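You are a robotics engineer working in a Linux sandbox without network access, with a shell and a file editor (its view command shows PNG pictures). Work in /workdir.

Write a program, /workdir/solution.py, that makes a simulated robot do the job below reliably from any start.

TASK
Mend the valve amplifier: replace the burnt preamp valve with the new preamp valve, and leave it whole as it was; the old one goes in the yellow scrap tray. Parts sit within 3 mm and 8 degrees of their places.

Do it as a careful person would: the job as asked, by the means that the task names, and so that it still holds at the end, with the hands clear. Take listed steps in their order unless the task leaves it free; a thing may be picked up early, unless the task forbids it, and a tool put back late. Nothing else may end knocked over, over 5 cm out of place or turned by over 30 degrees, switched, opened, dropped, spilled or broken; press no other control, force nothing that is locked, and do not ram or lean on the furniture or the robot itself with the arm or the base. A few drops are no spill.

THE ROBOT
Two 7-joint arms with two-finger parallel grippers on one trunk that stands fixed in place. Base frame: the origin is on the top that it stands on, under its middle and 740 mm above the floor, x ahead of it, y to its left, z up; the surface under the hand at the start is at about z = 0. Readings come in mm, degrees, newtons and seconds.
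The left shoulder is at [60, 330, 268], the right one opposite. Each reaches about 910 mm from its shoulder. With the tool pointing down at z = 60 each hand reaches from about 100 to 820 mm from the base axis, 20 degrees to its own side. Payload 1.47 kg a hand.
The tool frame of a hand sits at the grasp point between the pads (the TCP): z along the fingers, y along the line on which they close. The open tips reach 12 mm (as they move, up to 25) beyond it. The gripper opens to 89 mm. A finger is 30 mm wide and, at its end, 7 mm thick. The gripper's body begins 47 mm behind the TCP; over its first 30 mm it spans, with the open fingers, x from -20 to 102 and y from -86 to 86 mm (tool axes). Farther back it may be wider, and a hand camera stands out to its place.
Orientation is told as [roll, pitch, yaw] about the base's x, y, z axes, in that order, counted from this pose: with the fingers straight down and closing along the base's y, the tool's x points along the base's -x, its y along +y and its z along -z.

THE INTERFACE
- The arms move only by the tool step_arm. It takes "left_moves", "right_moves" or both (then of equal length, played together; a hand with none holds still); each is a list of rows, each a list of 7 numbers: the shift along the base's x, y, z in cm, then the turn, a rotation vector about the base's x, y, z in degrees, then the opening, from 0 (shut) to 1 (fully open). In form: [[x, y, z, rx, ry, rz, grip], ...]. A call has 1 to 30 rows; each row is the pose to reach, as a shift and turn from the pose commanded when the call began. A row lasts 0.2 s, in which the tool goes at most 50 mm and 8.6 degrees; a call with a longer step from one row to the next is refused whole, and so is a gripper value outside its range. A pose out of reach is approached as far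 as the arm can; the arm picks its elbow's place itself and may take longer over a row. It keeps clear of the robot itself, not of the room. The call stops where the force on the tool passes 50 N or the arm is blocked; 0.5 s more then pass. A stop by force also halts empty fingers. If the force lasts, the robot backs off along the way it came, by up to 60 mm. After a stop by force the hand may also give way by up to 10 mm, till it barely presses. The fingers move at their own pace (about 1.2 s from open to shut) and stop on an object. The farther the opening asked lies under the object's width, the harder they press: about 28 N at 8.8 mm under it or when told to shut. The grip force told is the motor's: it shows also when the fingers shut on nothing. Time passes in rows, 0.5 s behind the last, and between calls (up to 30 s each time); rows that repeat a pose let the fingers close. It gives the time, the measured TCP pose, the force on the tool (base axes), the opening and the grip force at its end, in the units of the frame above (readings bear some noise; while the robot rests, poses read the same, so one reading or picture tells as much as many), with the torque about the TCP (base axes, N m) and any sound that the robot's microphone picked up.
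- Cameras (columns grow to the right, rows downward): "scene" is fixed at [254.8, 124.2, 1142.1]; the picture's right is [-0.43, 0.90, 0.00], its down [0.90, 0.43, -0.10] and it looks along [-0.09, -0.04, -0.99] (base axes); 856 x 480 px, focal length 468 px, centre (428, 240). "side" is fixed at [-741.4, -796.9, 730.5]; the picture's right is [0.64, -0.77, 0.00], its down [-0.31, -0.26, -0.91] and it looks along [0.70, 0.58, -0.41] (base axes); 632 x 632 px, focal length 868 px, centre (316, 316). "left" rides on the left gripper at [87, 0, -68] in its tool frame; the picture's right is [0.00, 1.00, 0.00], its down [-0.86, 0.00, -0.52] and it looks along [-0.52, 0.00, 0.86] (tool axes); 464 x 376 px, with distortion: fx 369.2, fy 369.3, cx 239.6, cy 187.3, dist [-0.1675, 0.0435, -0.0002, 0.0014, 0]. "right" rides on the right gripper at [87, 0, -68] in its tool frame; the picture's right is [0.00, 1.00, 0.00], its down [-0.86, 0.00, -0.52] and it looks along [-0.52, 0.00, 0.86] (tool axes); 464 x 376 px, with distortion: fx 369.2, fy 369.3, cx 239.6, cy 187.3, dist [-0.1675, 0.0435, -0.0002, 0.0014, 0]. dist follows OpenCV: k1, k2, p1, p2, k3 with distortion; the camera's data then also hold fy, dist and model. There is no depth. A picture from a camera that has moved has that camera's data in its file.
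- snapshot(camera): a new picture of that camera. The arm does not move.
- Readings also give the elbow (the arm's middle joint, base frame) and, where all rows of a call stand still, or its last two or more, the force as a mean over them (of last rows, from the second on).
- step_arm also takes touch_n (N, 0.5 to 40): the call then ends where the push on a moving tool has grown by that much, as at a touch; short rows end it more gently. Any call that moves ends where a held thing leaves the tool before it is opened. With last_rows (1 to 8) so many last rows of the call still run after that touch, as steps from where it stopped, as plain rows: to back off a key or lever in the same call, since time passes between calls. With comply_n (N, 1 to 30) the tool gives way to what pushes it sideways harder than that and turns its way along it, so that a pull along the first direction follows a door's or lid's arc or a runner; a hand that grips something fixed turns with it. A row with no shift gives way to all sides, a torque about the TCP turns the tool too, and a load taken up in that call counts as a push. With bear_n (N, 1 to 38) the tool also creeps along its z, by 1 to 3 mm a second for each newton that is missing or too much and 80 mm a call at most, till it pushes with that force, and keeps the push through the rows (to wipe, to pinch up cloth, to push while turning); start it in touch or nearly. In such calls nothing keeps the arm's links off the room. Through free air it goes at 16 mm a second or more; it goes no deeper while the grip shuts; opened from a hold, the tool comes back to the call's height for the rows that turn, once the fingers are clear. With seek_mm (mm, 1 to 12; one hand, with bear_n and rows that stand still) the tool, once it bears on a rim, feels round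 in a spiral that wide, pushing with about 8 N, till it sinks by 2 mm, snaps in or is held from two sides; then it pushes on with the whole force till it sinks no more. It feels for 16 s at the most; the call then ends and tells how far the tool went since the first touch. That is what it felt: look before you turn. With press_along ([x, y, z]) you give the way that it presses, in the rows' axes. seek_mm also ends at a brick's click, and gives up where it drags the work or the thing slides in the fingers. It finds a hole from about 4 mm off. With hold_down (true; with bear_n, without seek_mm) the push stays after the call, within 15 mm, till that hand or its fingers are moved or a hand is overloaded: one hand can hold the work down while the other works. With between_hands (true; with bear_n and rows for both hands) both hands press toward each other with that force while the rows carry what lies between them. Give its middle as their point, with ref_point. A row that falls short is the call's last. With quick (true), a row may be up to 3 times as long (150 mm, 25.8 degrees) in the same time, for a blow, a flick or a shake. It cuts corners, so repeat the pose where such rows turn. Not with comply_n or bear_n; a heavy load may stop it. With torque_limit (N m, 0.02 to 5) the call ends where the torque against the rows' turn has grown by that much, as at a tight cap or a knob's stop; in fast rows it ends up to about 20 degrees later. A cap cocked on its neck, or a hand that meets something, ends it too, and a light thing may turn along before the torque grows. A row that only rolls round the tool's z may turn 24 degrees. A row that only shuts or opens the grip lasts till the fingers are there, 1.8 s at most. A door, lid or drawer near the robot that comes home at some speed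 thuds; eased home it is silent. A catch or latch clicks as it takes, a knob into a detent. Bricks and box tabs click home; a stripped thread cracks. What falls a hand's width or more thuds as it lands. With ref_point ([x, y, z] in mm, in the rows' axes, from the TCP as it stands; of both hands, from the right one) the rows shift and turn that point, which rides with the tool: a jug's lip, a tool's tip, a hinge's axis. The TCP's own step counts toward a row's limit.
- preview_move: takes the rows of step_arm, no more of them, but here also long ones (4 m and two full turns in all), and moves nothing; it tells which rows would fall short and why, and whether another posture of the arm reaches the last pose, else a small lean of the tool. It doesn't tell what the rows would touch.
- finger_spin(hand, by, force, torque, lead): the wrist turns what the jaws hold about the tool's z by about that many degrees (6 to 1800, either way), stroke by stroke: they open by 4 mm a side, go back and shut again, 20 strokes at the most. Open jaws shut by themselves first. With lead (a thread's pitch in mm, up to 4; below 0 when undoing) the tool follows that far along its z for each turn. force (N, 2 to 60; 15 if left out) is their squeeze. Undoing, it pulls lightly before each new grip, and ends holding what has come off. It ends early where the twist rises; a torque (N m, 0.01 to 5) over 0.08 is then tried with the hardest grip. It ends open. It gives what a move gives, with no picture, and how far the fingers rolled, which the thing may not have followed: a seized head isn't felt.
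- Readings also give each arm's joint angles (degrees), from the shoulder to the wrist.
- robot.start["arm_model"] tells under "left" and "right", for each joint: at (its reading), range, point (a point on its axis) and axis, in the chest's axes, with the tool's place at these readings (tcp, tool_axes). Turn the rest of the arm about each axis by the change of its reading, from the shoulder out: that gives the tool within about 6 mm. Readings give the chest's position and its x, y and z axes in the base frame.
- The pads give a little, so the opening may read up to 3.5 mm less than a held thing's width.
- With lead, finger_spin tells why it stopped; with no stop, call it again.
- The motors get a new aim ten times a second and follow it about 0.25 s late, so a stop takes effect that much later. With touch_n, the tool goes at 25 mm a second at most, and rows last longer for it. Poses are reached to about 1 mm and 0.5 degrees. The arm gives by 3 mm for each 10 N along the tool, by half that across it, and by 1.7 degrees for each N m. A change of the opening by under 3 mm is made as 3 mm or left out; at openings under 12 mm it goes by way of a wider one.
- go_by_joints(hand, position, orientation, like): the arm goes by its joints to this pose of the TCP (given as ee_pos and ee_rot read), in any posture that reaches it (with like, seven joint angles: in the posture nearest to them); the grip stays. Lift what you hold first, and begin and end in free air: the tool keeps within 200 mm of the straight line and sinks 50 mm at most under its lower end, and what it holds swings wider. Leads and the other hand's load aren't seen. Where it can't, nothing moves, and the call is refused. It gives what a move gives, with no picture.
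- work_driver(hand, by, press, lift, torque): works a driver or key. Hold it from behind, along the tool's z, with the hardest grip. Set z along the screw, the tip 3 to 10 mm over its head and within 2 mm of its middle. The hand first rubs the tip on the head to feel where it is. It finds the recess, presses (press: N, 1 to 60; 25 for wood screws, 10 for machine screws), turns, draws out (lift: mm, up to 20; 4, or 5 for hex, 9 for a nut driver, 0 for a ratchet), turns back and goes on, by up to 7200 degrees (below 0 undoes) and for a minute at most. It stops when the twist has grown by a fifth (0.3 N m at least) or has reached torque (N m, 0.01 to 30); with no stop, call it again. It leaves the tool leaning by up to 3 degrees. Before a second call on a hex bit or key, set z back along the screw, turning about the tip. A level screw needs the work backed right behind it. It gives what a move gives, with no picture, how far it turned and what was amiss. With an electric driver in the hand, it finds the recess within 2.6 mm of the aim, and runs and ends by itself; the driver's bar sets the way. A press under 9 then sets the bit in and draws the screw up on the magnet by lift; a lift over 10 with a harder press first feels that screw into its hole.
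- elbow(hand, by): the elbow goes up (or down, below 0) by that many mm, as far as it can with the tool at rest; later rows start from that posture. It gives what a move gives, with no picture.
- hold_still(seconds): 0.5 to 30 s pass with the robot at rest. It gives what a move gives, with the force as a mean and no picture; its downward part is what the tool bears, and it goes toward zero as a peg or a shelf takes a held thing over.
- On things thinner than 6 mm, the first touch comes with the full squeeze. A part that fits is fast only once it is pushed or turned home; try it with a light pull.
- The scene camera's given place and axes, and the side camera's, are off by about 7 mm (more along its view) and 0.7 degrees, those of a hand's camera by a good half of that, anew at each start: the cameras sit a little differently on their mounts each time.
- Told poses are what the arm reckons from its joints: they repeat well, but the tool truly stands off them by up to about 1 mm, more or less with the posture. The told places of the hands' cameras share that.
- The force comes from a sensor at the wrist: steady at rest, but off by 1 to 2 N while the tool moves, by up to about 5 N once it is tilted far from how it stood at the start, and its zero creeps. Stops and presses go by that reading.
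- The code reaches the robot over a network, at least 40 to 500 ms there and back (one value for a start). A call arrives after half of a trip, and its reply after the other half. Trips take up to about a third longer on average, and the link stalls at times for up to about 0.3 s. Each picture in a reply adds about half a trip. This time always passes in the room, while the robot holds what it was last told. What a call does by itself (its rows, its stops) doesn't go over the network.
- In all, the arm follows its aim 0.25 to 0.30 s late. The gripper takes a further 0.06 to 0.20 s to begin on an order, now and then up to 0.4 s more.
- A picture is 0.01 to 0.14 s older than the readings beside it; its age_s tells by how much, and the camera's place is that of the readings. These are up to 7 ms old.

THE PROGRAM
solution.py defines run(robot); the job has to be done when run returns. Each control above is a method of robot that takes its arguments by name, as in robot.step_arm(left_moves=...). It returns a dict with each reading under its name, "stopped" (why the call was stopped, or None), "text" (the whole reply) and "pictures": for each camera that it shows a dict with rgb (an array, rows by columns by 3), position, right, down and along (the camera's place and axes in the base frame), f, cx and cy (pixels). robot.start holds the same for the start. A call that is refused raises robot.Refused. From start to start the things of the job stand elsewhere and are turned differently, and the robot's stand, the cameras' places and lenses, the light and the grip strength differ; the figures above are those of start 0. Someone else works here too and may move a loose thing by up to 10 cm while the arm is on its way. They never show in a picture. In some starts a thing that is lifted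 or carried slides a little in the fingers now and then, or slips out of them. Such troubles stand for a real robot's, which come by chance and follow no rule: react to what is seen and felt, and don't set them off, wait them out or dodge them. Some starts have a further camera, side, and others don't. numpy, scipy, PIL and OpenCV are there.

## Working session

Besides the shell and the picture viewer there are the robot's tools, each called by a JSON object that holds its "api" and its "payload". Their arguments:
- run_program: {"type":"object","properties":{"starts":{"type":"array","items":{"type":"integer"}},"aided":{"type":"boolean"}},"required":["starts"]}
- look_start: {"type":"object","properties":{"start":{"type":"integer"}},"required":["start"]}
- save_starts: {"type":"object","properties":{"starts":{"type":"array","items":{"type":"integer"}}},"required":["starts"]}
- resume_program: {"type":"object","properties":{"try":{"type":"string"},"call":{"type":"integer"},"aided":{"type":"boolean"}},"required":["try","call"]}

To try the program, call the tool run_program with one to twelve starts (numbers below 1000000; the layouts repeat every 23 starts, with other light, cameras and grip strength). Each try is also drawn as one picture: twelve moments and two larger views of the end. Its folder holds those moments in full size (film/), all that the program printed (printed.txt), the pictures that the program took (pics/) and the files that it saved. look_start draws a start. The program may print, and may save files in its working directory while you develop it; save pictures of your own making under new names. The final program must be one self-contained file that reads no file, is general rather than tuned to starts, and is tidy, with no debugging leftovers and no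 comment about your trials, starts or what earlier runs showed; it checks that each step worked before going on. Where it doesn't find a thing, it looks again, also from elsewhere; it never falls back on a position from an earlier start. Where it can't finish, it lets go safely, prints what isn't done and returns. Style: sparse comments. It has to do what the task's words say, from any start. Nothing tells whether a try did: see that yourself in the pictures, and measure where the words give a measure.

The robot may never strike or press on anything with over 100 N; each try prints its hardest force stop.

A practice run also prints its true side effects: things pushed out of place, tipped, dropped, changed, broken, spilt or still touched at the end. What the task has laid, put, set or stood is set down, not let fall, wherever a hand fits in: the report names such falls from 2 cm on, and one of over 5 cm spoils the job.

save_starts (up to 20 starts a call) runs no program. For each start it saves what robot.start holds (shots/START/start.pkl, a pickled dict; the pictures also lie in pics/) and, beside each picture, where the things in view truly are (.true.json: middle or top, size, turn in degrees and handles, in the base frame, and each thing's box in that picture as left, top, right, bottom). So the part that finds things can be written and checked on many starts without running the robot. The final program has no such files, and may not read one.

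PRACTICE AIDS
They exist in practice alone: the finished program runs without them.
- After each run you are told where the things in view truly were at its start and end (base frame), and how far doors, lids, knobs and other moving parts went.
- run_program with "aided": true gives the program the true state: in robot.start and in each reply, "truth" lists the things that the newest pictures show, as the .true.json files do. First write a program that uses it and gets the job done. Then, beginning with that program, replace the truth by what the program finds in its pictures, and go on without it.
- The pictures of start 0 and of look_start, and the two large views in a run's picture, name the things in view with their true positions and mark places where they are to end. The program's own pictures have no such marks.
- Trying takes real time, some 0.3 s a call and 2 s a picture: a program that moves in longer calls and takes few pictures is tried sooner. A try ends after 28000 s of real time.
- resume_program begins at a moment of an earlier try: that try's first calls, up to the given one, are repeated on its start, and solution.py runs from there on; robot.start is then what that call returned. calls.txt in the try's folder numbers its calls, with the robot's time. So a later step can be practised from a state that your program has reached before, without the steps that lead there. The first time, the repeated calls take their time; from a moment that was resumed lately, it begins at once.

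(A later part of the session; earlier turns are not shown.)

```bash
cd /workdir/dev; cat p5_steps.py
```

```text
class Job(Worker):
    def __init__(self, robot):
        super().__init__(robot)
        self.amp, self.socket, self.cage, self.shield = Amplifier(), Socket(), Cage(), Shield()
        self.old, self.new = Valve('burnt valve'), Valve('new valve')
        self.tray, self.shots, self.troubled = None, [], False

    def survey(self):
        arm, shift = self.arm, 15 * len(self.shots)
        if not self.shots:
            for q in np.array([[100., -30, -100, 95, 0, 70, -90], [150, -10, -168, 80, 0, 75, -90]]):
                self.other.by_joints(*self.other.forward(q)[:2], q)
        arm.move(arm.p + UP * max(400 - arm.p[2], 0), grip=OPEN)
        log('TAG', 'survey')
        for x, y in ((230, 470), (230, 100), (210, -200)):
            p, T = self.aim(np.array([x + shift, y, 0.]), 180 - shift / 2, 560, 20)
            q = arm.posture(p, T)
            if (q is not None and arm.by_joints(p, T, q)) or self.travel(p, T):
                self.shots.append(self.take())
        check(self.shots, 'the table is out of view')
        pictures = [shot[0] for shot in self.shots]
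        self.mount = measure_mount(pictures, self.told)
        self.grey = np.median([light_and_hue(picture['rgb'])[1] for picture in pictures], (0, 1, 2))
        far = self.map_table()
        log('TAG', 'cage round')
        self.align(far, self.look_round(self.cage.pose([0, 0, self.cage.ROOF]), 220))
        self.map_table()

    def align(self, far, near):
        """Fits the amplifier's place and the camera's tilt to all views at once."""
        place = lambda x: self.amp.pose.moved(x[0], x[1], 0, x[2])

        def outline(x, view):
            hand = Pose(view.p, view.T)
            curves = self.cage.outline(place(x).moved(0, 0, DECK), view)
            curves += self.amp.outline(place(x), view) * (view in far)
            return [((hand @ Pose(R=spin(-x[3:])) @ hand.inverse())(points), colour) for points, colour in curves]

        x, share = fit(far + near, outline, np.zeros(6), [5, 5, 2, .5, .5, .5], WIDE)
        log('align', x, place(x).p, share)
        check(near and share > .45, 'the cage is not to be seen on the amplifier')
        self.mount = [spin(x[3:]) @ told for told in self.mount]
        self.place_amp(place(x))

    def map_table(self):
        room, views = self.room, [View(*shot, self.mount, OPEN, self.grey) for shot in self.shots]
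        check(self.find_amp(views), 'the amplifier is not to be seen')
        check(self.find_tray(views), 'the scrap tray is not to be seen')
        score, board = room.match(views, 'green', 12, (44, 39))
        log('board', score, board.p)
        if score > .3:
            room.put('board', room.block(board, (50, 45), 12), room.disc(board.p, 20, 21))
        self.new.pose, self.new.lost = board if score > .3 else self.amp.pose.moved(0, -220), True
        self.cage.pose = self.amp.pose.moved(0, 0, DECK)
        room.stamp(self.cage)
        room.scan(views)
        self.floor = Part.FLOOR
        return views

    def find_amp(self, views):
        amp, fits = Amplifier(), []
        score, chassis = self.room.match(views, 'red', 50, (72, 142))
        for turn in (0, 180):
            amp.pose = chassis.moved(0, 0, 0, turn).moved(-amp.BACK, 0)
            fits.append(amp.refit(views, [10, 10, .01, .01, .01, 4], reaches=(12, 8, 5, 3, 2)))
        pose, share = max(fits, key=itemgetter(1))
        log('amp', score, pose.p, share)
        if score > .3 and share > .3 and pose.gap(self.amp.pose) > 8:
            self.place_amp(pose)
        return score > .3 and share > .3

    def place_amp(self, pose):
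        self.amp.pose, self.socket.pose = pose, pose.moved(0, self.amp.SOCKET, DECK)
        self.room.put('amplifier', *self.amp.heights(self.room))

    def find_tray(self, views):
        room = self.room
        score, tray = room.match(views, 'yellow', 18, (65, 50))
        log('tray', score, tray.p, bearing(tray.R[:, 0]))
        if score > .6:
            self.tray = tray
            room.put('tray', room.block(tray, (66, 51), 26) - room.block(tray, (55, 40), 22))
        return score > .6

    def locate_tray(self):
        for i, place in enumerate([self.tray.p] + self.places_round(self.tray.p)):
            log('TAG', 'tray')
            views = self.look_round(place, 360 if i else 270, 1 if self.held else 2)
            if views and self.find_tray(views):
                return views
        raise Trouble('the scrap tray is nowhere to be seen')

    def spot_cage(self, views, place):
        """The cage's pose, or None: from its handle and roof where it stands, else from its silhouette."""
        cage, room, fits = Cage(), self.room, [(None, 0)]
        within = np.linalg.norm(room.xy - place[:2], axis=-1) < 200
        for level in (0, DECK):
            score, handle = room.match(views, 'wood', level + 104, (8, 26), within)
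            cage.pose = handle.moved(0, 0, level)
            log('handle', level, score, handle.p)
            if score > .2:
                fits.append(cage.refit(views, [6, 6, 0, 0, 0, 8], reaches=(14, 10, 7, 4, 2, 2)))
        pose, share = max(fits, key=itemgetter(1))
        if share > .5:
            return pose
        score, cage.pose = CageFinder(views, room).search(place)
        log('found', cage.middle(), cage.pose.R[:, 2], score)
        if cage.pose.R[2, 2] < .5 and score > .75:
            return cage.pose
        pose, share = max(*fits, cage.refit(views, [4, 4, 4, 3, 3, 3], reaches=WIDE), key=itemgetter(1))
        return pose if share > .4 else None

    def locate_cage(self):
        cage = self.cage
        self.room.put(cage.name)
        self.arm.move(grip=OPEN)
        for place in self.places_round(cage.middle())[:4]:
            log('TAG', 'cage far')
            views = self.look_round(place * [1, 1, 0] + UP * 110, 380)
            pose = views and self.spot_cage(views, place)
            if pose and pose.R[2, 2] < .985:
                place = pose([0, 0, 55])
                log('TAG', 'cage near')
                pose = self.spot_cage(self.look_round(place + UP * 20, 380) + views, place)
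            if pose:
                cage.pose, cage.lost = pose.moved(0, 0, 0, 180 * (pose.R[:, 1] @ cage.pose.R[:, 1] < 0)), False
                return self.room.stamp(cage)
        raise Trouble('the cage is nowhere to be seen')

    def locate(self, part):
        if part is self.cage:
            return self.locate_cage()
        views = self.locate_rod(part, 4 if part is self.new else 3)
        if part is self.new and part.upright():
            part.find_stripe(views, self.room.without(part.name))

    def in_socket(self, part):
        return isinstance(part, Rod) and part.upright() and part.pose.gap(self.socket.pose.moved(0, 0, 4)) < 9

    def approach(self, part):
        """Brings the open hand over a part, and returns the place where it is to grip."""
        if not self.in_socket(part):
            return self.reach_for(part)
        p, part.span = self.socket.pose([0, 0, part.GRIP + 2]), part.width
        self.arm.move(grip=part.width + 14)
        check(self.travel(p + HOVER * UP, self.socket.pose.R @ tool(0)), 'the socket is out of reach')
        return p

    def sight(self, part, view):
        """How a part has shifted from where it was thought to be, or None if it isn't there."""
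        if isinstance(part, Valve) and self.in_socket(part):
            return Pose() if self.sight_socket(view) else None
        if isinstance(part, Valve) or (part is self.shield and abs(part.pose.R[2, 2]) < .985):
            finder = Finder(part, [view], self.room, part.middle())
            _, scores = finder.refine(finder.guess(part.pose).repeat(6, 0), 4, 1.2)
            log('sight', scores[0])
            return Pose() if scores[0] > -6 else None
        if part is self.cage and not part.upright():
            return Pose()
        pose, share = part.refit([view], part.RESTING, reaches=FAR)
        return pose @ part.pose.inverse() if share > .6 else None

    def sight_socket(self, view):
        pose, share = self.socket.refit([view], self.socket.RESTING, reaches=WIDE)
        if share > .5 and self.socket.empty:
            self.socket.pose = pose
        return share > .5 and pose.gap(self.socket.pose) < 3

    def pick(self, part):
        arm = self.arm
        for doubts in range(3):
            before = part.middle()
            if part.lost or (part is self.new and not self.in_socket(part)):
                self.locate(part)
            found_again = doubts and np.linalg.norm(part.middle() - before) < 6
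            p = self.approach(part)
            log('TAG', part.name, 'over')
            view = self.view()
            shift = self.sight(part, view)
            if not shift and part is self.shield and part.upright() and part.find_mouth(view):
                continue
            shift = shift or (found_again and Pose())
            if shift:
                part.pose = shift @ part.pose
                break
            self.lose(part)
        check(shift, f'the {part.name} is not where it was seen')
        part.lost, seated = True, self.in_socket(part)
        if seated and part is self.shield:
            self.socket.pose = Pose(part.pose.p, self.socket.pose.R)
        self.take_hold(part, shift(p), shift.R @ arm.T)
        self.settle(part)
        self.carry(part, 66 if seated else 100 if part is self.cage and part.pose.p[2] > 50 else 26)

    def lose(self, part):
        part.lost = True
        self.arm.move(self.arm.p + UP * 60)
        log('TAG', 'amp')
        views = part.pose.p[2] > DECK - 5 and self.look_round(self.amp.pose([30, 0, 150]), 370)
        if views:
            self.find_amp(views)

    def settle(self, part):
        """Works out where the closed fingers have brought a part that still rests on its place."""
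        hand = Pose(self.arm.pos, self.arm.T)
        if isinstance(part, Rod) and part.span == part.width:
            local = hand.inverse() @ part.pose
            axis = unit(local.R[:, 2] * [1, 0, 1])
            straight = spin(np.degrees(np.cross(local.R[:, 2], axis))) @ local.R
            part.pose = hand @ Pose(local([0, 0, 30]) * [1, 0, 1], straight).moved(0, 0, -30)
        part.marked = False
        if part is self.old or hand.R[:, 2] @ part.pose.R[:, 2] > -.998:
            return
        log('TAG', part.name, 'grip')
        view = self.view()
        if part is self.new and not part.find_stripe([view], Room()):
            return
        pose, share = part.refit([view], part.GRIPPED, Pose(part.pose([0, 0, part.length]), hand.R), WIDE)
        if share > .3:
            part.pose, part.marked = pose, share > .5

    def park(self):
        places = {self.cage: ((45, 123), (60, 400)), self.shield: ((30, 30), (120, 200))}
        half, near = places.get(self.held, ((40, 40), (150, -190)))
        near = self.amp.pose.moved(*near)
        if self.held is self.cage and self.in_hand.R[2, 2] > -.9:
            _, along, toward_handle = self.cage.pose.R.T
            x, y, _ = self.amp.pose([60, 570, 0]) - 60 * toward_handle
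            half, near = (80, 123), Pose().moved(x, y, 0, bearing(along) - 90)
        elif self.in_hand.R[2, 2] > -.9:
            half, near = (45, 45), self.amp.pose.moved(30, 630)
        self.set_down(self.free_spots(half, near))

    def press_home(self, home, clear):
        """Lowers the held part from the height clear onto its home, pushes it in and lets go."""
        arm, part, snaps = self.arm, self.held, self.arm.snaps
        p, T = self.pose_for(home)
        arm.move(p + UP * clear, T, step=8, rest=2)
        above = self.lower(p, 4)
        if above > 13:
            arm.move(rest=8, bear_n=6, seek_mm=3)
            above = self.lower(np.r_[arm.p[:2], p[2]], 4)
        check(abs(above) < 13, f'the {part.name} does not go onto its place')
        for more, options in ((0, {}), (3, {}), (6, {}), (6, {'seek_mm': 3})):
            arm.move(rest=9, bear_n=part.PUSH + more, **options)
            if arm.snaps > snaps or arm.stopped:
                break
        if not arm.stopped:
            arm.move(arm.p + UP * (part.PUSH + more) / 4, rest=1)
        check(arm.snaps > snaps, f'the {part.name} did not snap home')
        self.in_hand = Pose(arm.pos, arm.T).inverse() @ home
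        self.let_go()
        log('TAG', part.name, 'home')
        view = self.view()
        if part is self.new:
            arm.move(T=self.socket.pose.R @ tool(0), rest=1)
            view = self.view()
            part.find_stripe([view], Room())
        pose, share = part.refit([view], part.SEATED)
        off = home.inverse() @ pose
        log('off', off.p, bearing(off.R[:, 0]), share)
        close = abs(np.r_[off.p, bearing(off.R[:, 0])]) < [2, 2, 5 if part is self.new else 3, 5]
        check(share > .5 and close.all(), f'the {part.name} does not sit right')

    def take_cage_off(self):
        self.pick(self.cage)
        self.shield.pose = self.socket.pose.moved(0, 0, 0, 180)
        self.room.stamp(self.shield)
        self.park()

    def take_shield_off(self):
        self.old.pose = self.socket.pose.moved(0, 0, 2)
        self.room.stamp(self.old)
        self.pick(self.shield)
        self.park()

    def scrapped(self):
        finder = Finder(self.old, self.locate_tray(), self.room, self.tray.p)
        guesses, scores = finder.search(85)
        log('found', guesses[0], scores[0])
        return scores[0] > -2 and (abs(self.tray.inverse()(finder.pose(guesses[0])([0, 0, 27]))) < [60, 45, 40]).all()

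    def scrap_old_valve(self):
        if not (self.socket.empty and self.scrapped()):
            self.pick(self.old)
            self.socket.empty = True
            self.locate_tray()
            self.set_down([self.tray.moved(x, 0, 4) for x in (0, 25, -25)], stand=False)
            self.old.lost = True
            check(self.scrapped(), 'the burnt valve is not in the tray')

    def held_straight(self):
        x, _, z = self.in_hand([0, 0, self.held.GRIP])
        return self.in_hand.R[2, 2] < -.995 and abs(x) < 6 and z > -6

    def keyed(self):
        """Whether the new valve is held straight, with its stripe toward the camera."""
        return self.held_straight() and self.new.marked and abs(bearing(self.in_hand.R[:, 0])) < 30

    def pick_until(self, part, ready):
        """Picks a part up, and parks it and grips it anew until it is held the right way."""
        for _ in range(4):
            self.pick(part)
            if ready():
                return
            self.park()
        raise Trouble(f'the {part.name} could not be gripped the right way')

    def fit_new_valve(self):
        valve = self.new
        self.pick_until(valve, self.keyed)
        home = lambda: self.socket.pose.moved(0, 0, 2, 180)
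        check(self.travel(*self.pose_for(home().moved(0, 0, 42))), 'the socket is out of reach')
        log('TAG', 'socket')
        view = self.view()
        check(self.sight_socket(view), 'the socket is not where it was')
        self.follow_held()
        check(valve.find_stripe([view], Room()), 'the stripe has turned out of view')
        self.in_hand = Pose(self.arm.pos, self.arm.T).inverse() @ valve.pose
        self.gauge(view)
        check(self.keyed(), 'the new valve has turned in the fingers')
        self.press_home(home(), 16)
        self.socket.empty = False

    def put_shield_on(self):
        self.pick_until(self.shield, self.held_straight)
        turn = bearing(DOWN @ self.in_hand.R[:, 0])
        home = self.socket.pose.moved(0, 0, 0, 180 if abs(turn) > 155 else turn)
        check(self.travel(*self.pose_for(home.moved(0, 0, 72))), 'the socket is out of reach')
        log('TAG', 'shield up')
        view = self.view()
        check(self.sight_socket(view), 'the socket is not where it was')
        self.gauge(view)
        self.press_home(home, 66)

    def put_cage_on(self):
        self.pick_until(self.cage, self.held_straight)
        home = self.amp.pose.moved(0, 0, DECK)
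        check(self.travel(*self.pose_for(home.moved(0, 0, 100))), 'the amplifier is out of reach')
        log('TAG', 'cage up')
        self.gauge(self.view())
        self.press_home(home, 90)

    def recover(self):
        """After trouble: notes where a dropped part should lie, sets a held one down, and frees the hand."""
        arm, part = self.arm, self.held
        if part and not self.holds(part):
            self.follow_held()
            self.held, part.lost = None, True
            part.pose = Pose().moved(*part.middle()[:2], 0, bearing(part.pose.R[:, 1]) - 90)
        elif not part and arm.grip == 0:
            arm.move(grip=arm.width + 14)
        if self.shield.lost and np.linalg.norm((self.shield.pose.p - self.socket.pose.p)[:2]) < 20:
            self.shield.pose, self.shield.lost = self.socket.pose.moved(0, 0, 0, 180), False
        arm.move(arm.p + UP * np.clip(260 - arm.p[2], 0, 100), step=10)
        if self.held:
            self.park()

    def attempt(self, step, tries=6):
        for _ in range(tries):
            try:
                if self.troubled:
                    self.recover()
                self.troubled = False
                step()
                return True
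            except (Trouble, self.robot.Refused) as trouble:
                print(f'Trouble: {trouble}.')
                log('TROUBLE', trouble)
                self.troubled = True
        return False

    def withdraw(self):
        arm = self.arm
        if self.troubled:
            self.attempt(lambda: None, 2)
        if self.held:
            self.lower(arm.p * [1, 1, 0], 3)
            self.let_go()
        arm.move(arm.p + UP * max(320 - arm.p[2], 0))


def run(robot):
    robot = Spy(robot)
    job = Job(robot)
    log_job(job)
    steps = [(job.survey, 'find the amplifier'),
             (job.take_cage_off, 'take the cage off'),
             (job.take_shield_off, 'take the shield off'),
             (job.scrap_old_valve, 'put the burnt valve in the scrap tray'),
             (job.fit_new_valve, 'fit the new valve'),
             (job.put_shield_on, 'put the shield back'),
             (job.put_cage_on, 'put the cage back')]
    while steps and job.attempt(steps[0][0]):
        steps.pop(0)
    job.withdraw()
    print('Not done: ' + ', '.join(words for _, words in steps) + '.' if steps else 'The amplifier is mended.')
```

```bash
cd /workdir/dev; cat p1_core.py p2_view.py p3_room.py
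```

```text
"""Replaces the burnt preamp valve of the amplifier, with the left arm and its camera."""
import copy
from itertools import product
from operator import itemgetter

import cv2
import numpy as np
from scipy import ndimage
from scipy.spatial.transform import Rotation

UP = np.array([0., 0., 1.])
DOWN = np.diag([-1., 1., -1.])
OPEN = 88.9
DECK = 60.
HOVER = 42.
TALL = 800.
NEAR, WIDE, FAR = (7, 4, 2, 2), (12, 7, 4, 2, 2), (20, 12, 7, 4, 2, 2)
LIGHTER, REDDER, WARMER = np.array([[.3, .5, .2], [.7, -.7, 0], [.7, .1, -.6]])


class Trouble(Exception):
    pass


def check(good, trouble):
    if not good:
        raise Trouble(trouble)


def unit(v):
    return v / np.linalg.norm(v, axis=-1, keepdims=True)


def spin(rotvec):
    return cv2.Rodrigues(np.radians(np.asarray(rotvec, float)))[0]


def rotvec(M):
    return Rotation.from_matrix(M).as_rotvec(degrees=True)


def wrap(deg):
    return (deg + 180) % 360 - 180


def bearing(v):
    return np.degrees(np.arctan2(v[1], v[0]))


def tool(yaw, pitch=0., roll=0.):
    return spin([0, 0, yaw]) @ spin([0, pitch, 0]) @ spin([roll, 0, 0]) @ DOWN


def swing_twist(T):
    axis = np.cross(-UP, T[:, 2])
    swing = axis / max(np.linalg.norm(axis), 1e-9) * np.degrees(np.arccos(np.clip(-T[2, 2], -1, 1)))
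    return swing, bearing((spin(-swing) @ T @ DOWN)[:, 0])


class Pose:
    """A place and axes; called with points of its own frame, it gives them in the outer one."""

    def __init__(self, p=(0, 0, 0), R=np.eye(3)):
        self.p, self.R = np.array(p, float), R

    def __call__(self, points):
        return self.p + np.asarray(points, float) @ self.R.T

    def __matmul__(self, other):
        return Pose(self(other.p), self.R @ other.R)

    def inverse(self):
        return Pose(-self.p @ self.R, self.R.T)

    def moved(self, x, y, z=0., yaw=0.):
        return self @ Pose([x, y, z], spin([0, 0, yaw]))

    def gap(self, other):
        return np.linalg.norm(self.p - other.p)


class Arm:
    def __init__(self, robot, side):
        self.robot, self.side = robot, side
        start = robot.start
        model, chest = start['arm_model'][side], np.array(start['chest position'])
        self.at, self.limits = np.array(model['at']), np.array(model['range'])
        self.points, self.axes = np.array(model['point']) + chest, unit(np.array(model['axis']))
        self.tcp = np.array(model['tcp']) + chest
        self.tool_axes = Rotation.from_matrix(np.array(model['tool_axes']).T).as_matrix()
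        self.shoulder = self.points[0]
        self.grip, self.snaps = OPEN, 0
        self.read(start)
        self.p, self.T = self.pos, self.rot

    def read(self, reply):
        get = lambda key: np.array(reply[f'{self.side}_{key}'], float)
        self.pos, self.rot = get('ee_pos'), tool(*get('ee_rot')[::-1])
        self.width, self.joints = float(get('grip_width')), get('joint angles')
        self.text, self.stopped = reply['text'], reply.get('stopped')
        self.snaps += 'snap' in self.text

    def forward(self, q):
        M, t, points, axes = np.eye(3), np.zeros(3), [], []
        for point, axis, angle in zip(self.points, self.axes, q - self.at):
            points.append(M @ point + t)
            axes.append(M @ axis)
            Q = spin(axis * angle)
            t, M = t + M @ (point - Q @ point), M @ Q
        return M @ self.tcp + t, M @ self.tool_axes, np.array(points), np.array(axes)

    def wrist_angle(self, p, T):
        return wrap(swing_twist(T)[1] - 180 - bearing(p - self.shoulder))

    def may_reach(self, p, T, wrist_range):
        """A quick test of a pose against the length of the arm and the turn of its wrist."""
        x, y, z = (p - self.shoulder) @ T
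        return np.hypot(z - 247, np.hypot(x, y) - 76) < 645 and abs(self.wrist_angle(p, T)) < wrist_range

    def forearm(self, p, T):
        """Points under and beside the wrist and the forearm, with the elbow up."""
        wrist = flange = p - 247 * T[:, 2]
        for _ in range(3):
            span, back = np.linalg.norm(self.shoulder - wrist), unit(self.shoulder - wrist)
            along = np.clip((span ** 2 + 351 ** 2 - 298 ** 2) / (2 * span), -351, 351)
            rise = along * back + np.sqrt(351 ** 2 - along ** 2) * unit(UP - back[2] * back)
            wrist = flange + 76 * unit(rise - rise @ T[:, 2] * T[:, 2] + 1e-6)
        skin = np.array([[0, 0, -70], *product((-55, 55), (-55, 55), [-40])])
        return (np.r_[[flange], line(wrist, wrist + .7 * rise, 8)][:, None] + skin).reshape(-1, 3)

    def posture(self, p, T):
        """Elbow-up joint angles for a pose, or None."""
        sign = self.axes[0, 2]
        q = np.array([sign * bearing(p - self.shoulder), -20, 0, 130, 0, 90, -sign * self.wrist_angle(p, T)])
        for i in range(45):
            x, M, points, axes = self.forward(q)
            error = np.r_[(p - x) / 300, cv2.Rodrigues(T @ M.T)[0].ravel()]
            J = np.r_[np.cross(axes, x - points).T / 300, axes.T]
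            inverse = J.T @ np.linalg.inv(J @ J.T + 1e-4 * np.eye(6))
            relax = -np.radians(q) * [0, 0, .5, 0, .15, 0, 0] * (i < 35)
            dq = inverse @ error + (np.eye(7) - inverse @ J) @ relax
            dq *= min(1, .3 / max(abs(dq).max(), 1e-9))
            q = np.clip(q + np.degrees(dq), self.limits[:, 0] + 3, self.limits[:, 1] - 3)
        return q if np.linalg.norm(error) < 2e-3 else None

    def twist_to(self, p, T):
        """The turn to a pose that keeps the wrist inside its range, or brings it back there."""
        now = self.joints[6] + wrap(self.wrist_angle(self.p, self.T) - self.joints[6])
        return self.wrist_angle(p, T) - now + wrap(bearing(p - self.shoulder) - bearing(self.p - self.shoulder))

    def path(self, p0, T0, p, T, step, turn, twist=None):
        (s0, w0), (s1, w1) = swing_twist(T0), swing_twist(T)
        twist = wrap(w1 - w0) if twist is None else twist
        n = int(max(np.linalg.norm(p - p0) / step, np.hypot(twist, np.linalg.norm(s1 - s0)) / turn)) + 1
        return [(p0 + (p - p0) * k, spin(s0 + (s1 - s0) * k) @ tool(w0 + twist * k)) for k in np.arange(1, n + 1) / n]

    def rows(self, poses):
        rows, last = [], np.zeros(3)
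        for p, T in poses:
            turn = rotvec(T @ self.T.T)
            same = turn + np.array([[0], [-360], [360]]) * unit((turn if np.linalg.norm(turn) > 3 else last) + 1e-9)
            last = same[np.linalg.norm(same - last, axis=1).argmin()]
            rows.append([*map(float, np.r_[(p - self.p) / 10, last.clip(-399, 399)]), self.grip / OPEN])
        return rows

    def play(self, poses, **options):
        reply = self.robot.step_arm(**{f'{self.side}_moves': self.rows(poses)}, **options)
        self.read(reply)
        done = not self.stopped and 'out of reach' not in self.text
        p, T = poses[-1]
        self.p = p if np.linalg.norm(self.pos - p) < .8 else self.pos
        self.T = T if np.linalg.norm(rotvec(T @ self.rot.T)) < 1 else self.rot
        return done

    def follow(self, poses, **options):
        return all(self.play(poses[i:i + 22], **options) for i in range(0, len(poses), 22))

    def move(self, p=None, T=None, grip=None, step=25, rest=0, **options):
        self.grip = self.grip if grip is None else float(grip)
        poses = self.path(self.p, self.T, self.p if p is None else p, self.T if T is None else T, step, 7.5)
        return self.follow(poses + poses[-1:] * rest, **options)

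    def reaches(self, poses):
        poses = poses[::-1 - len(poses) // 30][::-1]
        try:
            reply = self.robot.preview_move(**{f'{self.side}_moves': self.rows(poses)})
        except self.robot.Refused:
            return False
        return 'every row is in reach' in reply['text']

    def raise_elbow(self):
        if abs(self.joints[2]) > 35:
            try:
                self.read(self.robot.elbow(hand=self.side, by=120))
            except self.robot.Refused:
                pass

    def by_joints(self, p, T, q):
        angles = Rotation.from_matrix(T @ DOWN).as_euler('xyz', degrees=True)
        try:
            reply = self.robot.go_by_joints(hand=self.side, position=[*map(float, p)],
                                            orientation=[*map(float, angles)], like=[*map(float, q)])
        except self.robot.Refused:
            return False
        self.read(reply)
        done = not self.stopped and np.linalg.norm(self.pos - p) < 5
        self.p, self.T = (np.array(p, float), T) if done else (self.pos, self.rot)
        return done


def line(a, b, n=10):
    return np.linspace(np.array(a, float), np.array(b, float), n)


def thin_out(poses, step):
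    """Keeps as few poses as make rows of a step's length without cutting corners."""
    points, kept = np.array([p for p, _ in poses]), [0]
    for i in range(2, len(poses)):
        run = points[kept[-1]:i + 1] - points[kept[-1]]
        length, turn = np.linalg.norm(run[-1]), np.linalg.norm(rotvec(poses[i][1] @ poses[kept[-1]][1].T))
        if length > step or turn > 8 or np.linalg.norm(np.cross(run, run[-1]), axis=1).max() > 3 * length:
            kept.append(i - 1)
    return [poses[i] for i in kept[1:]]


def frame(axis):
    """Axes, as columns, whose z is the given direction and whose y is level."""
    level = unit(np.cross(UP, axis) + [1e-9, 2e-9, 0])
    return np.c_[np.cross(level, axis), level, axis]


def circle(centre, axis, radius, n=28):
    angle = np.arange(n) * 2 * np.pi / n
    return centre + radius * np.c_[np.cos(angle), np.sin(angle)] @ frame(axis)[:, :2].T


def rectangle(half, heights, n=9):
    """The four sides, anticlockwise from the one toward +x, each at its own height."""
    corners = np.array([[1, -1], [1, 1], [-1, 1], [-1, -1], [1, -1]]) * half
    return [line([*corners[i], z], [*corners[i + 1], z], n + 2)[1:-1]
            for i, z in enumerate(np.broadcast_to(heights, 4))]


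def block_outline(pose, half, low, top, view, n=9):
    """What bounds a block seen from above: a side's lower edge if it faces the eye, else its upper edge."""
    eye = pose.inverse()(view.eye)[:2]
    return [pose(side) for side in rectangle(half, np.where(np.r_[eye, -eye] > np.r_[half, half], low, top), n)]


def sample(image, uv):
    flat = np.float32(uv).reshape(-1, 1, 2)
    parts = [cv2.remap(image, flat[i:i + 32000], None, cv2.INTER_LINEAR, borderMode=cv2.BORDER_CONSTANT)
             for i in range(0, len(flat), 32000)]
    return np.concatenate(parts).reshape(uv.shape[:-1] + image.shape[2:])


def tip_reach(opening):
    return np.interp(opening, [0, 20, 42, 65, OPEN], [25.3, 25.6, 24.2, 20, 12])


def hand_boxes(opening):
    """The hand as boxes (low corner, high corner) in tool axes; the first six are the fingers."""
    y, z = opening / 2, tip_reach(opening)
    finger = [([-16, y, z - 42], [16, y + 7.5, z]), ([-9, y, z - 45], [9, y + 13, z - 12]),
              ([-21, y + 3, z - 58], [21, y + 22, z - 36])]
    links = [([-19, y + 3, z - 66], [19, y + 34, z - 52]), ([-19, 10, -68], [19, y + 46, z - 64])]
    mirror = lambda boxes: [([a[0], -b[1], a[2]], [b[0], -a[1], b[2]]) for a, b in boxes]
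    body = [([-25, -55, -110], [25, 55, -47]), ([-38, -45, -300], [45, 45, -75]), ([-58, -18, -125], [0, 18, -85]),
            ([40, -20, -115], [75, 20, -85]), ([75, -16, -105], [113, 16, -68])]
    return np.array(finger + mirror(finger) + links + mirror(links) + body, float)


def box_points(low, high, step):
    axes = [np.linspace(a, b, int((b - a) / step) + 2) for a, b in zip(low, high)]
    points = np.stack(np.meshgrid(*axes), -1).reshape(-1, 3)
    return points[((points == low) | (points == high)).any(1)]


def camera_axes(picture):
    return np.array([picture[key] for key in ('right', 'down', 'along')], float).T


def light_and_hue(rgb):
    logs = np.log(np.float32(rgb) + 10)
    return logs @ np.float32(LIGHTER), logs[..., ::2] - logs[..., 1:2]


class View:
    """A hand-camera picture, taken at the tool pose p, T; mount is the camera's place and axes on the tool."""

    def __init__(self, picture, p, T, mount, opening, grey=0.):
        fx, fy = picture['f'], picture.get('fy', picture['f'])
        self.K = np.array([[fx, 0, picture['cx']], [0, fy, picture['cy']], [0, 0, 1]])
        self.dist = np.array(picture.get('dist', np.zeros(5)), float)
        self.p, self.T, self.opening = p, T, opening
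        self.eye, self.axes = p + T @ mount[0], T @ mount[1]
        self.rgb = cv2.GaussianBlur(np.float32(picture['rgb']), (0, 0), .7)
        self.light, self.hue = light_and_hue(self.rgb)
        self.hue -= grey
        self.clear = np.ones_like(self.light)
        for low, high in hand_boxes(opening)[:6]:
            corners = self.pixel(self.p + box_points(low, high, 15) @ self.T.T)
            cv2.fillConvexPoly(self.clear, cv2.convexHull(np.int32(corners.round())), 0)
        self.clear = cv2.erode(self.clear, np.ones((5, 5)), borderValue=0)

    def pixel(self, points):
        x, y, z = np.moveaxis((points - self.eye) @ self.axes, -1, 0)
        x, y = x / np.maximum(z, 1), y / np.maximum(z, 1)
        k1, k2, p1, p2, k3 = self.dist
        r = np.minimum(x * x + y * y, 1.2)
        scale = 1 + r * (k1 + r * (k2 + r * k3)) + 2 * (p1 * y + p2 * x)
        return np.stack([x * scale + p2 * r, y * scale + p1 * r], -1) * self.K.diagonal()[:2] + self.K[:2, 2]

    def mask(self, colour):
        red, blue = self.hue[..., 0], self.hue[..., 1]
        return {'red': (red > .13) & (blue > -.15), 'wood': (red > .05) & (blue < -.18) & (blue > -.5),
                'yellow': (red > .05) & (blue < -.48), 'green': red < -.25,
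                'grey': (abs(red) < .09) & (abs(blue) < .14)}[colour]

    def edges(self, uv, colour, reach):
        """The strongest edge across each point of a curve; colour, if known, is what grows toward its left."""
        normals = unit(np.gradient(uv, axis=0))[:, ::-1] * [1, -1]
        steps = np.arange(-reach - 1, reach + 1.1, .5)
        across = uv[:, None] + steps[:, None] * normals[:, None]
        profile = np.sqrt(sample(self.rgb, across))
        change = profile[:, 2:] - profile[:, :-2]
        strength = np.sqrt((change ** 2).mean(-1)) if colour is None else change @ colour
        best = strength[:, 1:-1].argmax(1) + 1
        before, peak, after = (strength[np.arange(len(uv)), best + i] for i in (-1, 0, 1))
        shift = steps[best + 1] + np.clip((after - before) / 4 / np.maximum(2 * peak - before - after, 1e-6), -.3, .3)
        seen = sample(self.clear, across[:, 2:-2]).min(1) > .5
        weight = np.clip(peak / .3 - .25, 0, 1) * (peak >= np.maximum(before, after))
        return normals, uv + shift[:, None] * normals, weight * seen, seen


def fit(views, outline, guess, spread, reaches=NEAR):
    """Pulls a model's outline onto the edges in the pictures; also tells the share of it that met an edge."""
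    guess = x = np.array(guess, float)
    trace = lambda x: [(view, view.pixel(points), colour) for view in views for points, colour in outline(x, view)]
    for reach in reaches:
        found = [view.edges(uv, colour, reach) for view, uv, colour in trace(x)]
        normals, targets, weights, seen = map(np.concatenate, zip(*found))
        gaps = lambda x: ((np.concatenate([uv for _, uv, _ in trace(x)]) - targets) * normals).sum(1)
        gap, step = gaps(x), np.zeros(len(x))
        J = np.array([gaps(x + nudge) - gap for nudge in np.diag(spread) / 100]).T * 100
        for _ in range(6):
            JW = J.T * weights / (1 + (4 * (gap + J @ step) / reach) ** 2)
            step = -np.linalg.solve(JW @ J + np.eye(len(x)), JW @ gap + (x - guess) / spread)
        x = x + step * spread
    return x, (weights * (abs(gaps(x)) < 1)).sum() / max(seen.sum(), len(seen) / 2)


def measure_mount(pictures, told):
    """Where the camera really sits on the hand, from the outline of the open fingers."""
    mean = dict(pictures[0], rgb=np.mean([np.sqrt(np.float32(picture['rgb'])) for picture in pictures], 0) ** 2)
    view = View(mean, np.zeros(3), np.eye(3), told, OPEN)
    view.clear[1:-1, 1:-1] = 1
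    edges = [line([15.4, 6.9, -5], [15.4, 6.9, 8]), line([15.4, 5.3, 10.8], [15.4, 3, 10.8], 6),
             line([11, 0, 11.85], [-11, 0, 11.85]), line([-14.9, 0, 7], [-14.9, 0, -3], 6)]
    mount = lambda x: (told[0] + x[:3], spin(x[3:]) @ told[1])

    def outline(x, view):
        eye, axes = mount(x)
        return [(told[0] + ((edge + [0, OPEN / 2, 0]) * [1, side, 1] - eye) @ axes @ told[1].T, -side * LIGHTER)
                for side in (1, -1) for edge in edges]

    for shift in [(0, 0, 0), *product((7, -7), repeat=3), *product((13, -13), repeat=3)]:
        x, share = fit([view], outline, [*shift, 0, 0, 0], [8, 8, 8, .4, .4, .4], (30, 22, 15, 10, 6, 3, 2, 2))
        if share > .8:
            return mount(x)
    raise Trouble('the fingers are not to be seen')


class Room:
    """Height maps of the things on the table."""
    CELL, CORNER, EDGE, SHELVES = 3., np.array([-210., -570.]), -72, (4, 12, DECK, DECK + 8)

    def __init__(self):
        self.xy = self.CORNER + self.CELL * np.moveaxis(np.mgrid[:300, :480], 0, -1)
        self.things, self.top = {}, np.zeros(self.xy.shape[:2])
        self.bare = self.top > 0

    def block(self, pose, half, height):
        return height * (abs((self.xy - pose.p[:2]) @ pose.R[:2, :2]) < np.add(half, 1.5)).all(-1)

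    def disc(self, centre, radius, height):
        return height * (np.linalg.norm(self.xy - centre[:2], axis=-1) < radius + 1.5)

    def put(self, name, *shapes):
        self.things[name] = np.max([0 * self.top, *shapes], 0)
        self.top = np.max(list(self.things.values()), 0)

    def cells(self, points):
        index = np.rint((points[..., :2] - self.CORNER) / self.CELL).astype(int)
        return tuple(np.moveaxis(np.clip(index, 0, np.subtract(self.top.shape, 1)), -1, 0))

    def stamp(self, part):
        points, heights = part.pose(part.points(2)), 0 * self.top
        np.maximum.at(heights, self.cells(points), points[:, 2])
        self.put(part.name, heights)

    def at(self, points):
        return self.top[self.cells(points)]

    def without(self, name):
        rest = copy.copy(self)
        rest.things = dict(self.things)
        rest.put(name)
        return rest

    def widened(self, cells):
        wide = copy.copy(self)
        wide.top = ndimage.maximum_filter(self.top, 2 * cells + 1)
        return wide

    def without_margins(self):
        lean = copy.copy(self)
        lean.top = np.max([ndimage.minimum_filter(top, 11 if name == 'leaflet' else 3)
                           for name, top in self.things.items() if name != 'berth'], 0)
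        return lean

    def depth(self, points):
        return (self.at(points) - points[..., 2]).max(-1)

    def in_sight(self, eye, points):
        steps = np.arange(12, 230, 12)[:, None]
        return self.depth(points[..., None, :] + unit(eye - points)[..., None, :] * steps) < 0

    def spread(self, view, image, z):
        """A picture laid out on the level z, and where it shows that level."""
        uv = view.pixel(np.dstack([self.xy, np.full(self.top.shape, z)]))
        seen = sample(view.clear, uv)
        return sample(np.float32(image), uv) * seen, seen

    def match(self, views, colour, z, half, within=True):
        """The rectangle that holds the most of a colour, with the least of it round about."""
        shown, seen = np.sum([self.spread(view, view.mask(colour), z) for view in views], 0)
        shown = shown / np.maximum(seen, 1) * within
        n = int(np.hypot(*half) / self.CELL) + 8
        offsets = self.CELL * np.moveaxis(np.mgrid[-n:n + 1, -n:n + 1], 0, -1)
        best = -1, None
        for yaw in range(-90, 90, 4):
            beyond = (abs(offsets @ spin([0, 0, yaw])[:2, :2]) - half).max(-1)
            inner = np.clip(.5 - beyond / self.CELL, 0, 1)
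            outer = (beyond < 15) - inner
            score = cv2.filter2D(shown, -1, inner / inner.sum() - .3 * outer / outer.sum())
            if score.max() > best[0]:
                best = score.max(), Pose().moved(*self.xy.reshape(-1, 2)[score.argmax()], 0, yaw)
        return best

    def scan(self, views):
        """Marks the bare table, and as a steep slope whatever bounds it at the back."""
        level, x = np.median(views[0].light[views[0].mask('grey')]), self.xy[..., 0]
        for view in views:
            calm = np.hypot(*np.gradient(cv2.GaussianBlur(view.light, (0, 0), 1))) < .035
            self.bare |= self.spread(view, view.mask('grey') & calm & (abs(view.light - level) < .45), 0)[0] > .9
        self.bare = ndimage.binary_closing(self.bare)
        self.put('leaflet')
        unknown = ~self.bare & (self.widened(10).top == 0) & (x > 260) & (np.cumsum(self.bare & (x > 0), 0) > 15)
        depth = np.cumsum(np.cumsum(ndimage.uniform_filter(unknown * 1., 15) > .6, 0) > 0, 0) * self.CELL
        depth = ndimage.grey_closing(ndimage.grey_opening(depth, (1, 15)), (1, 41))
        self.put('leaflet', np.minimum(2.3 * ndimage.maximum_filter(depth, 15), 285))
```

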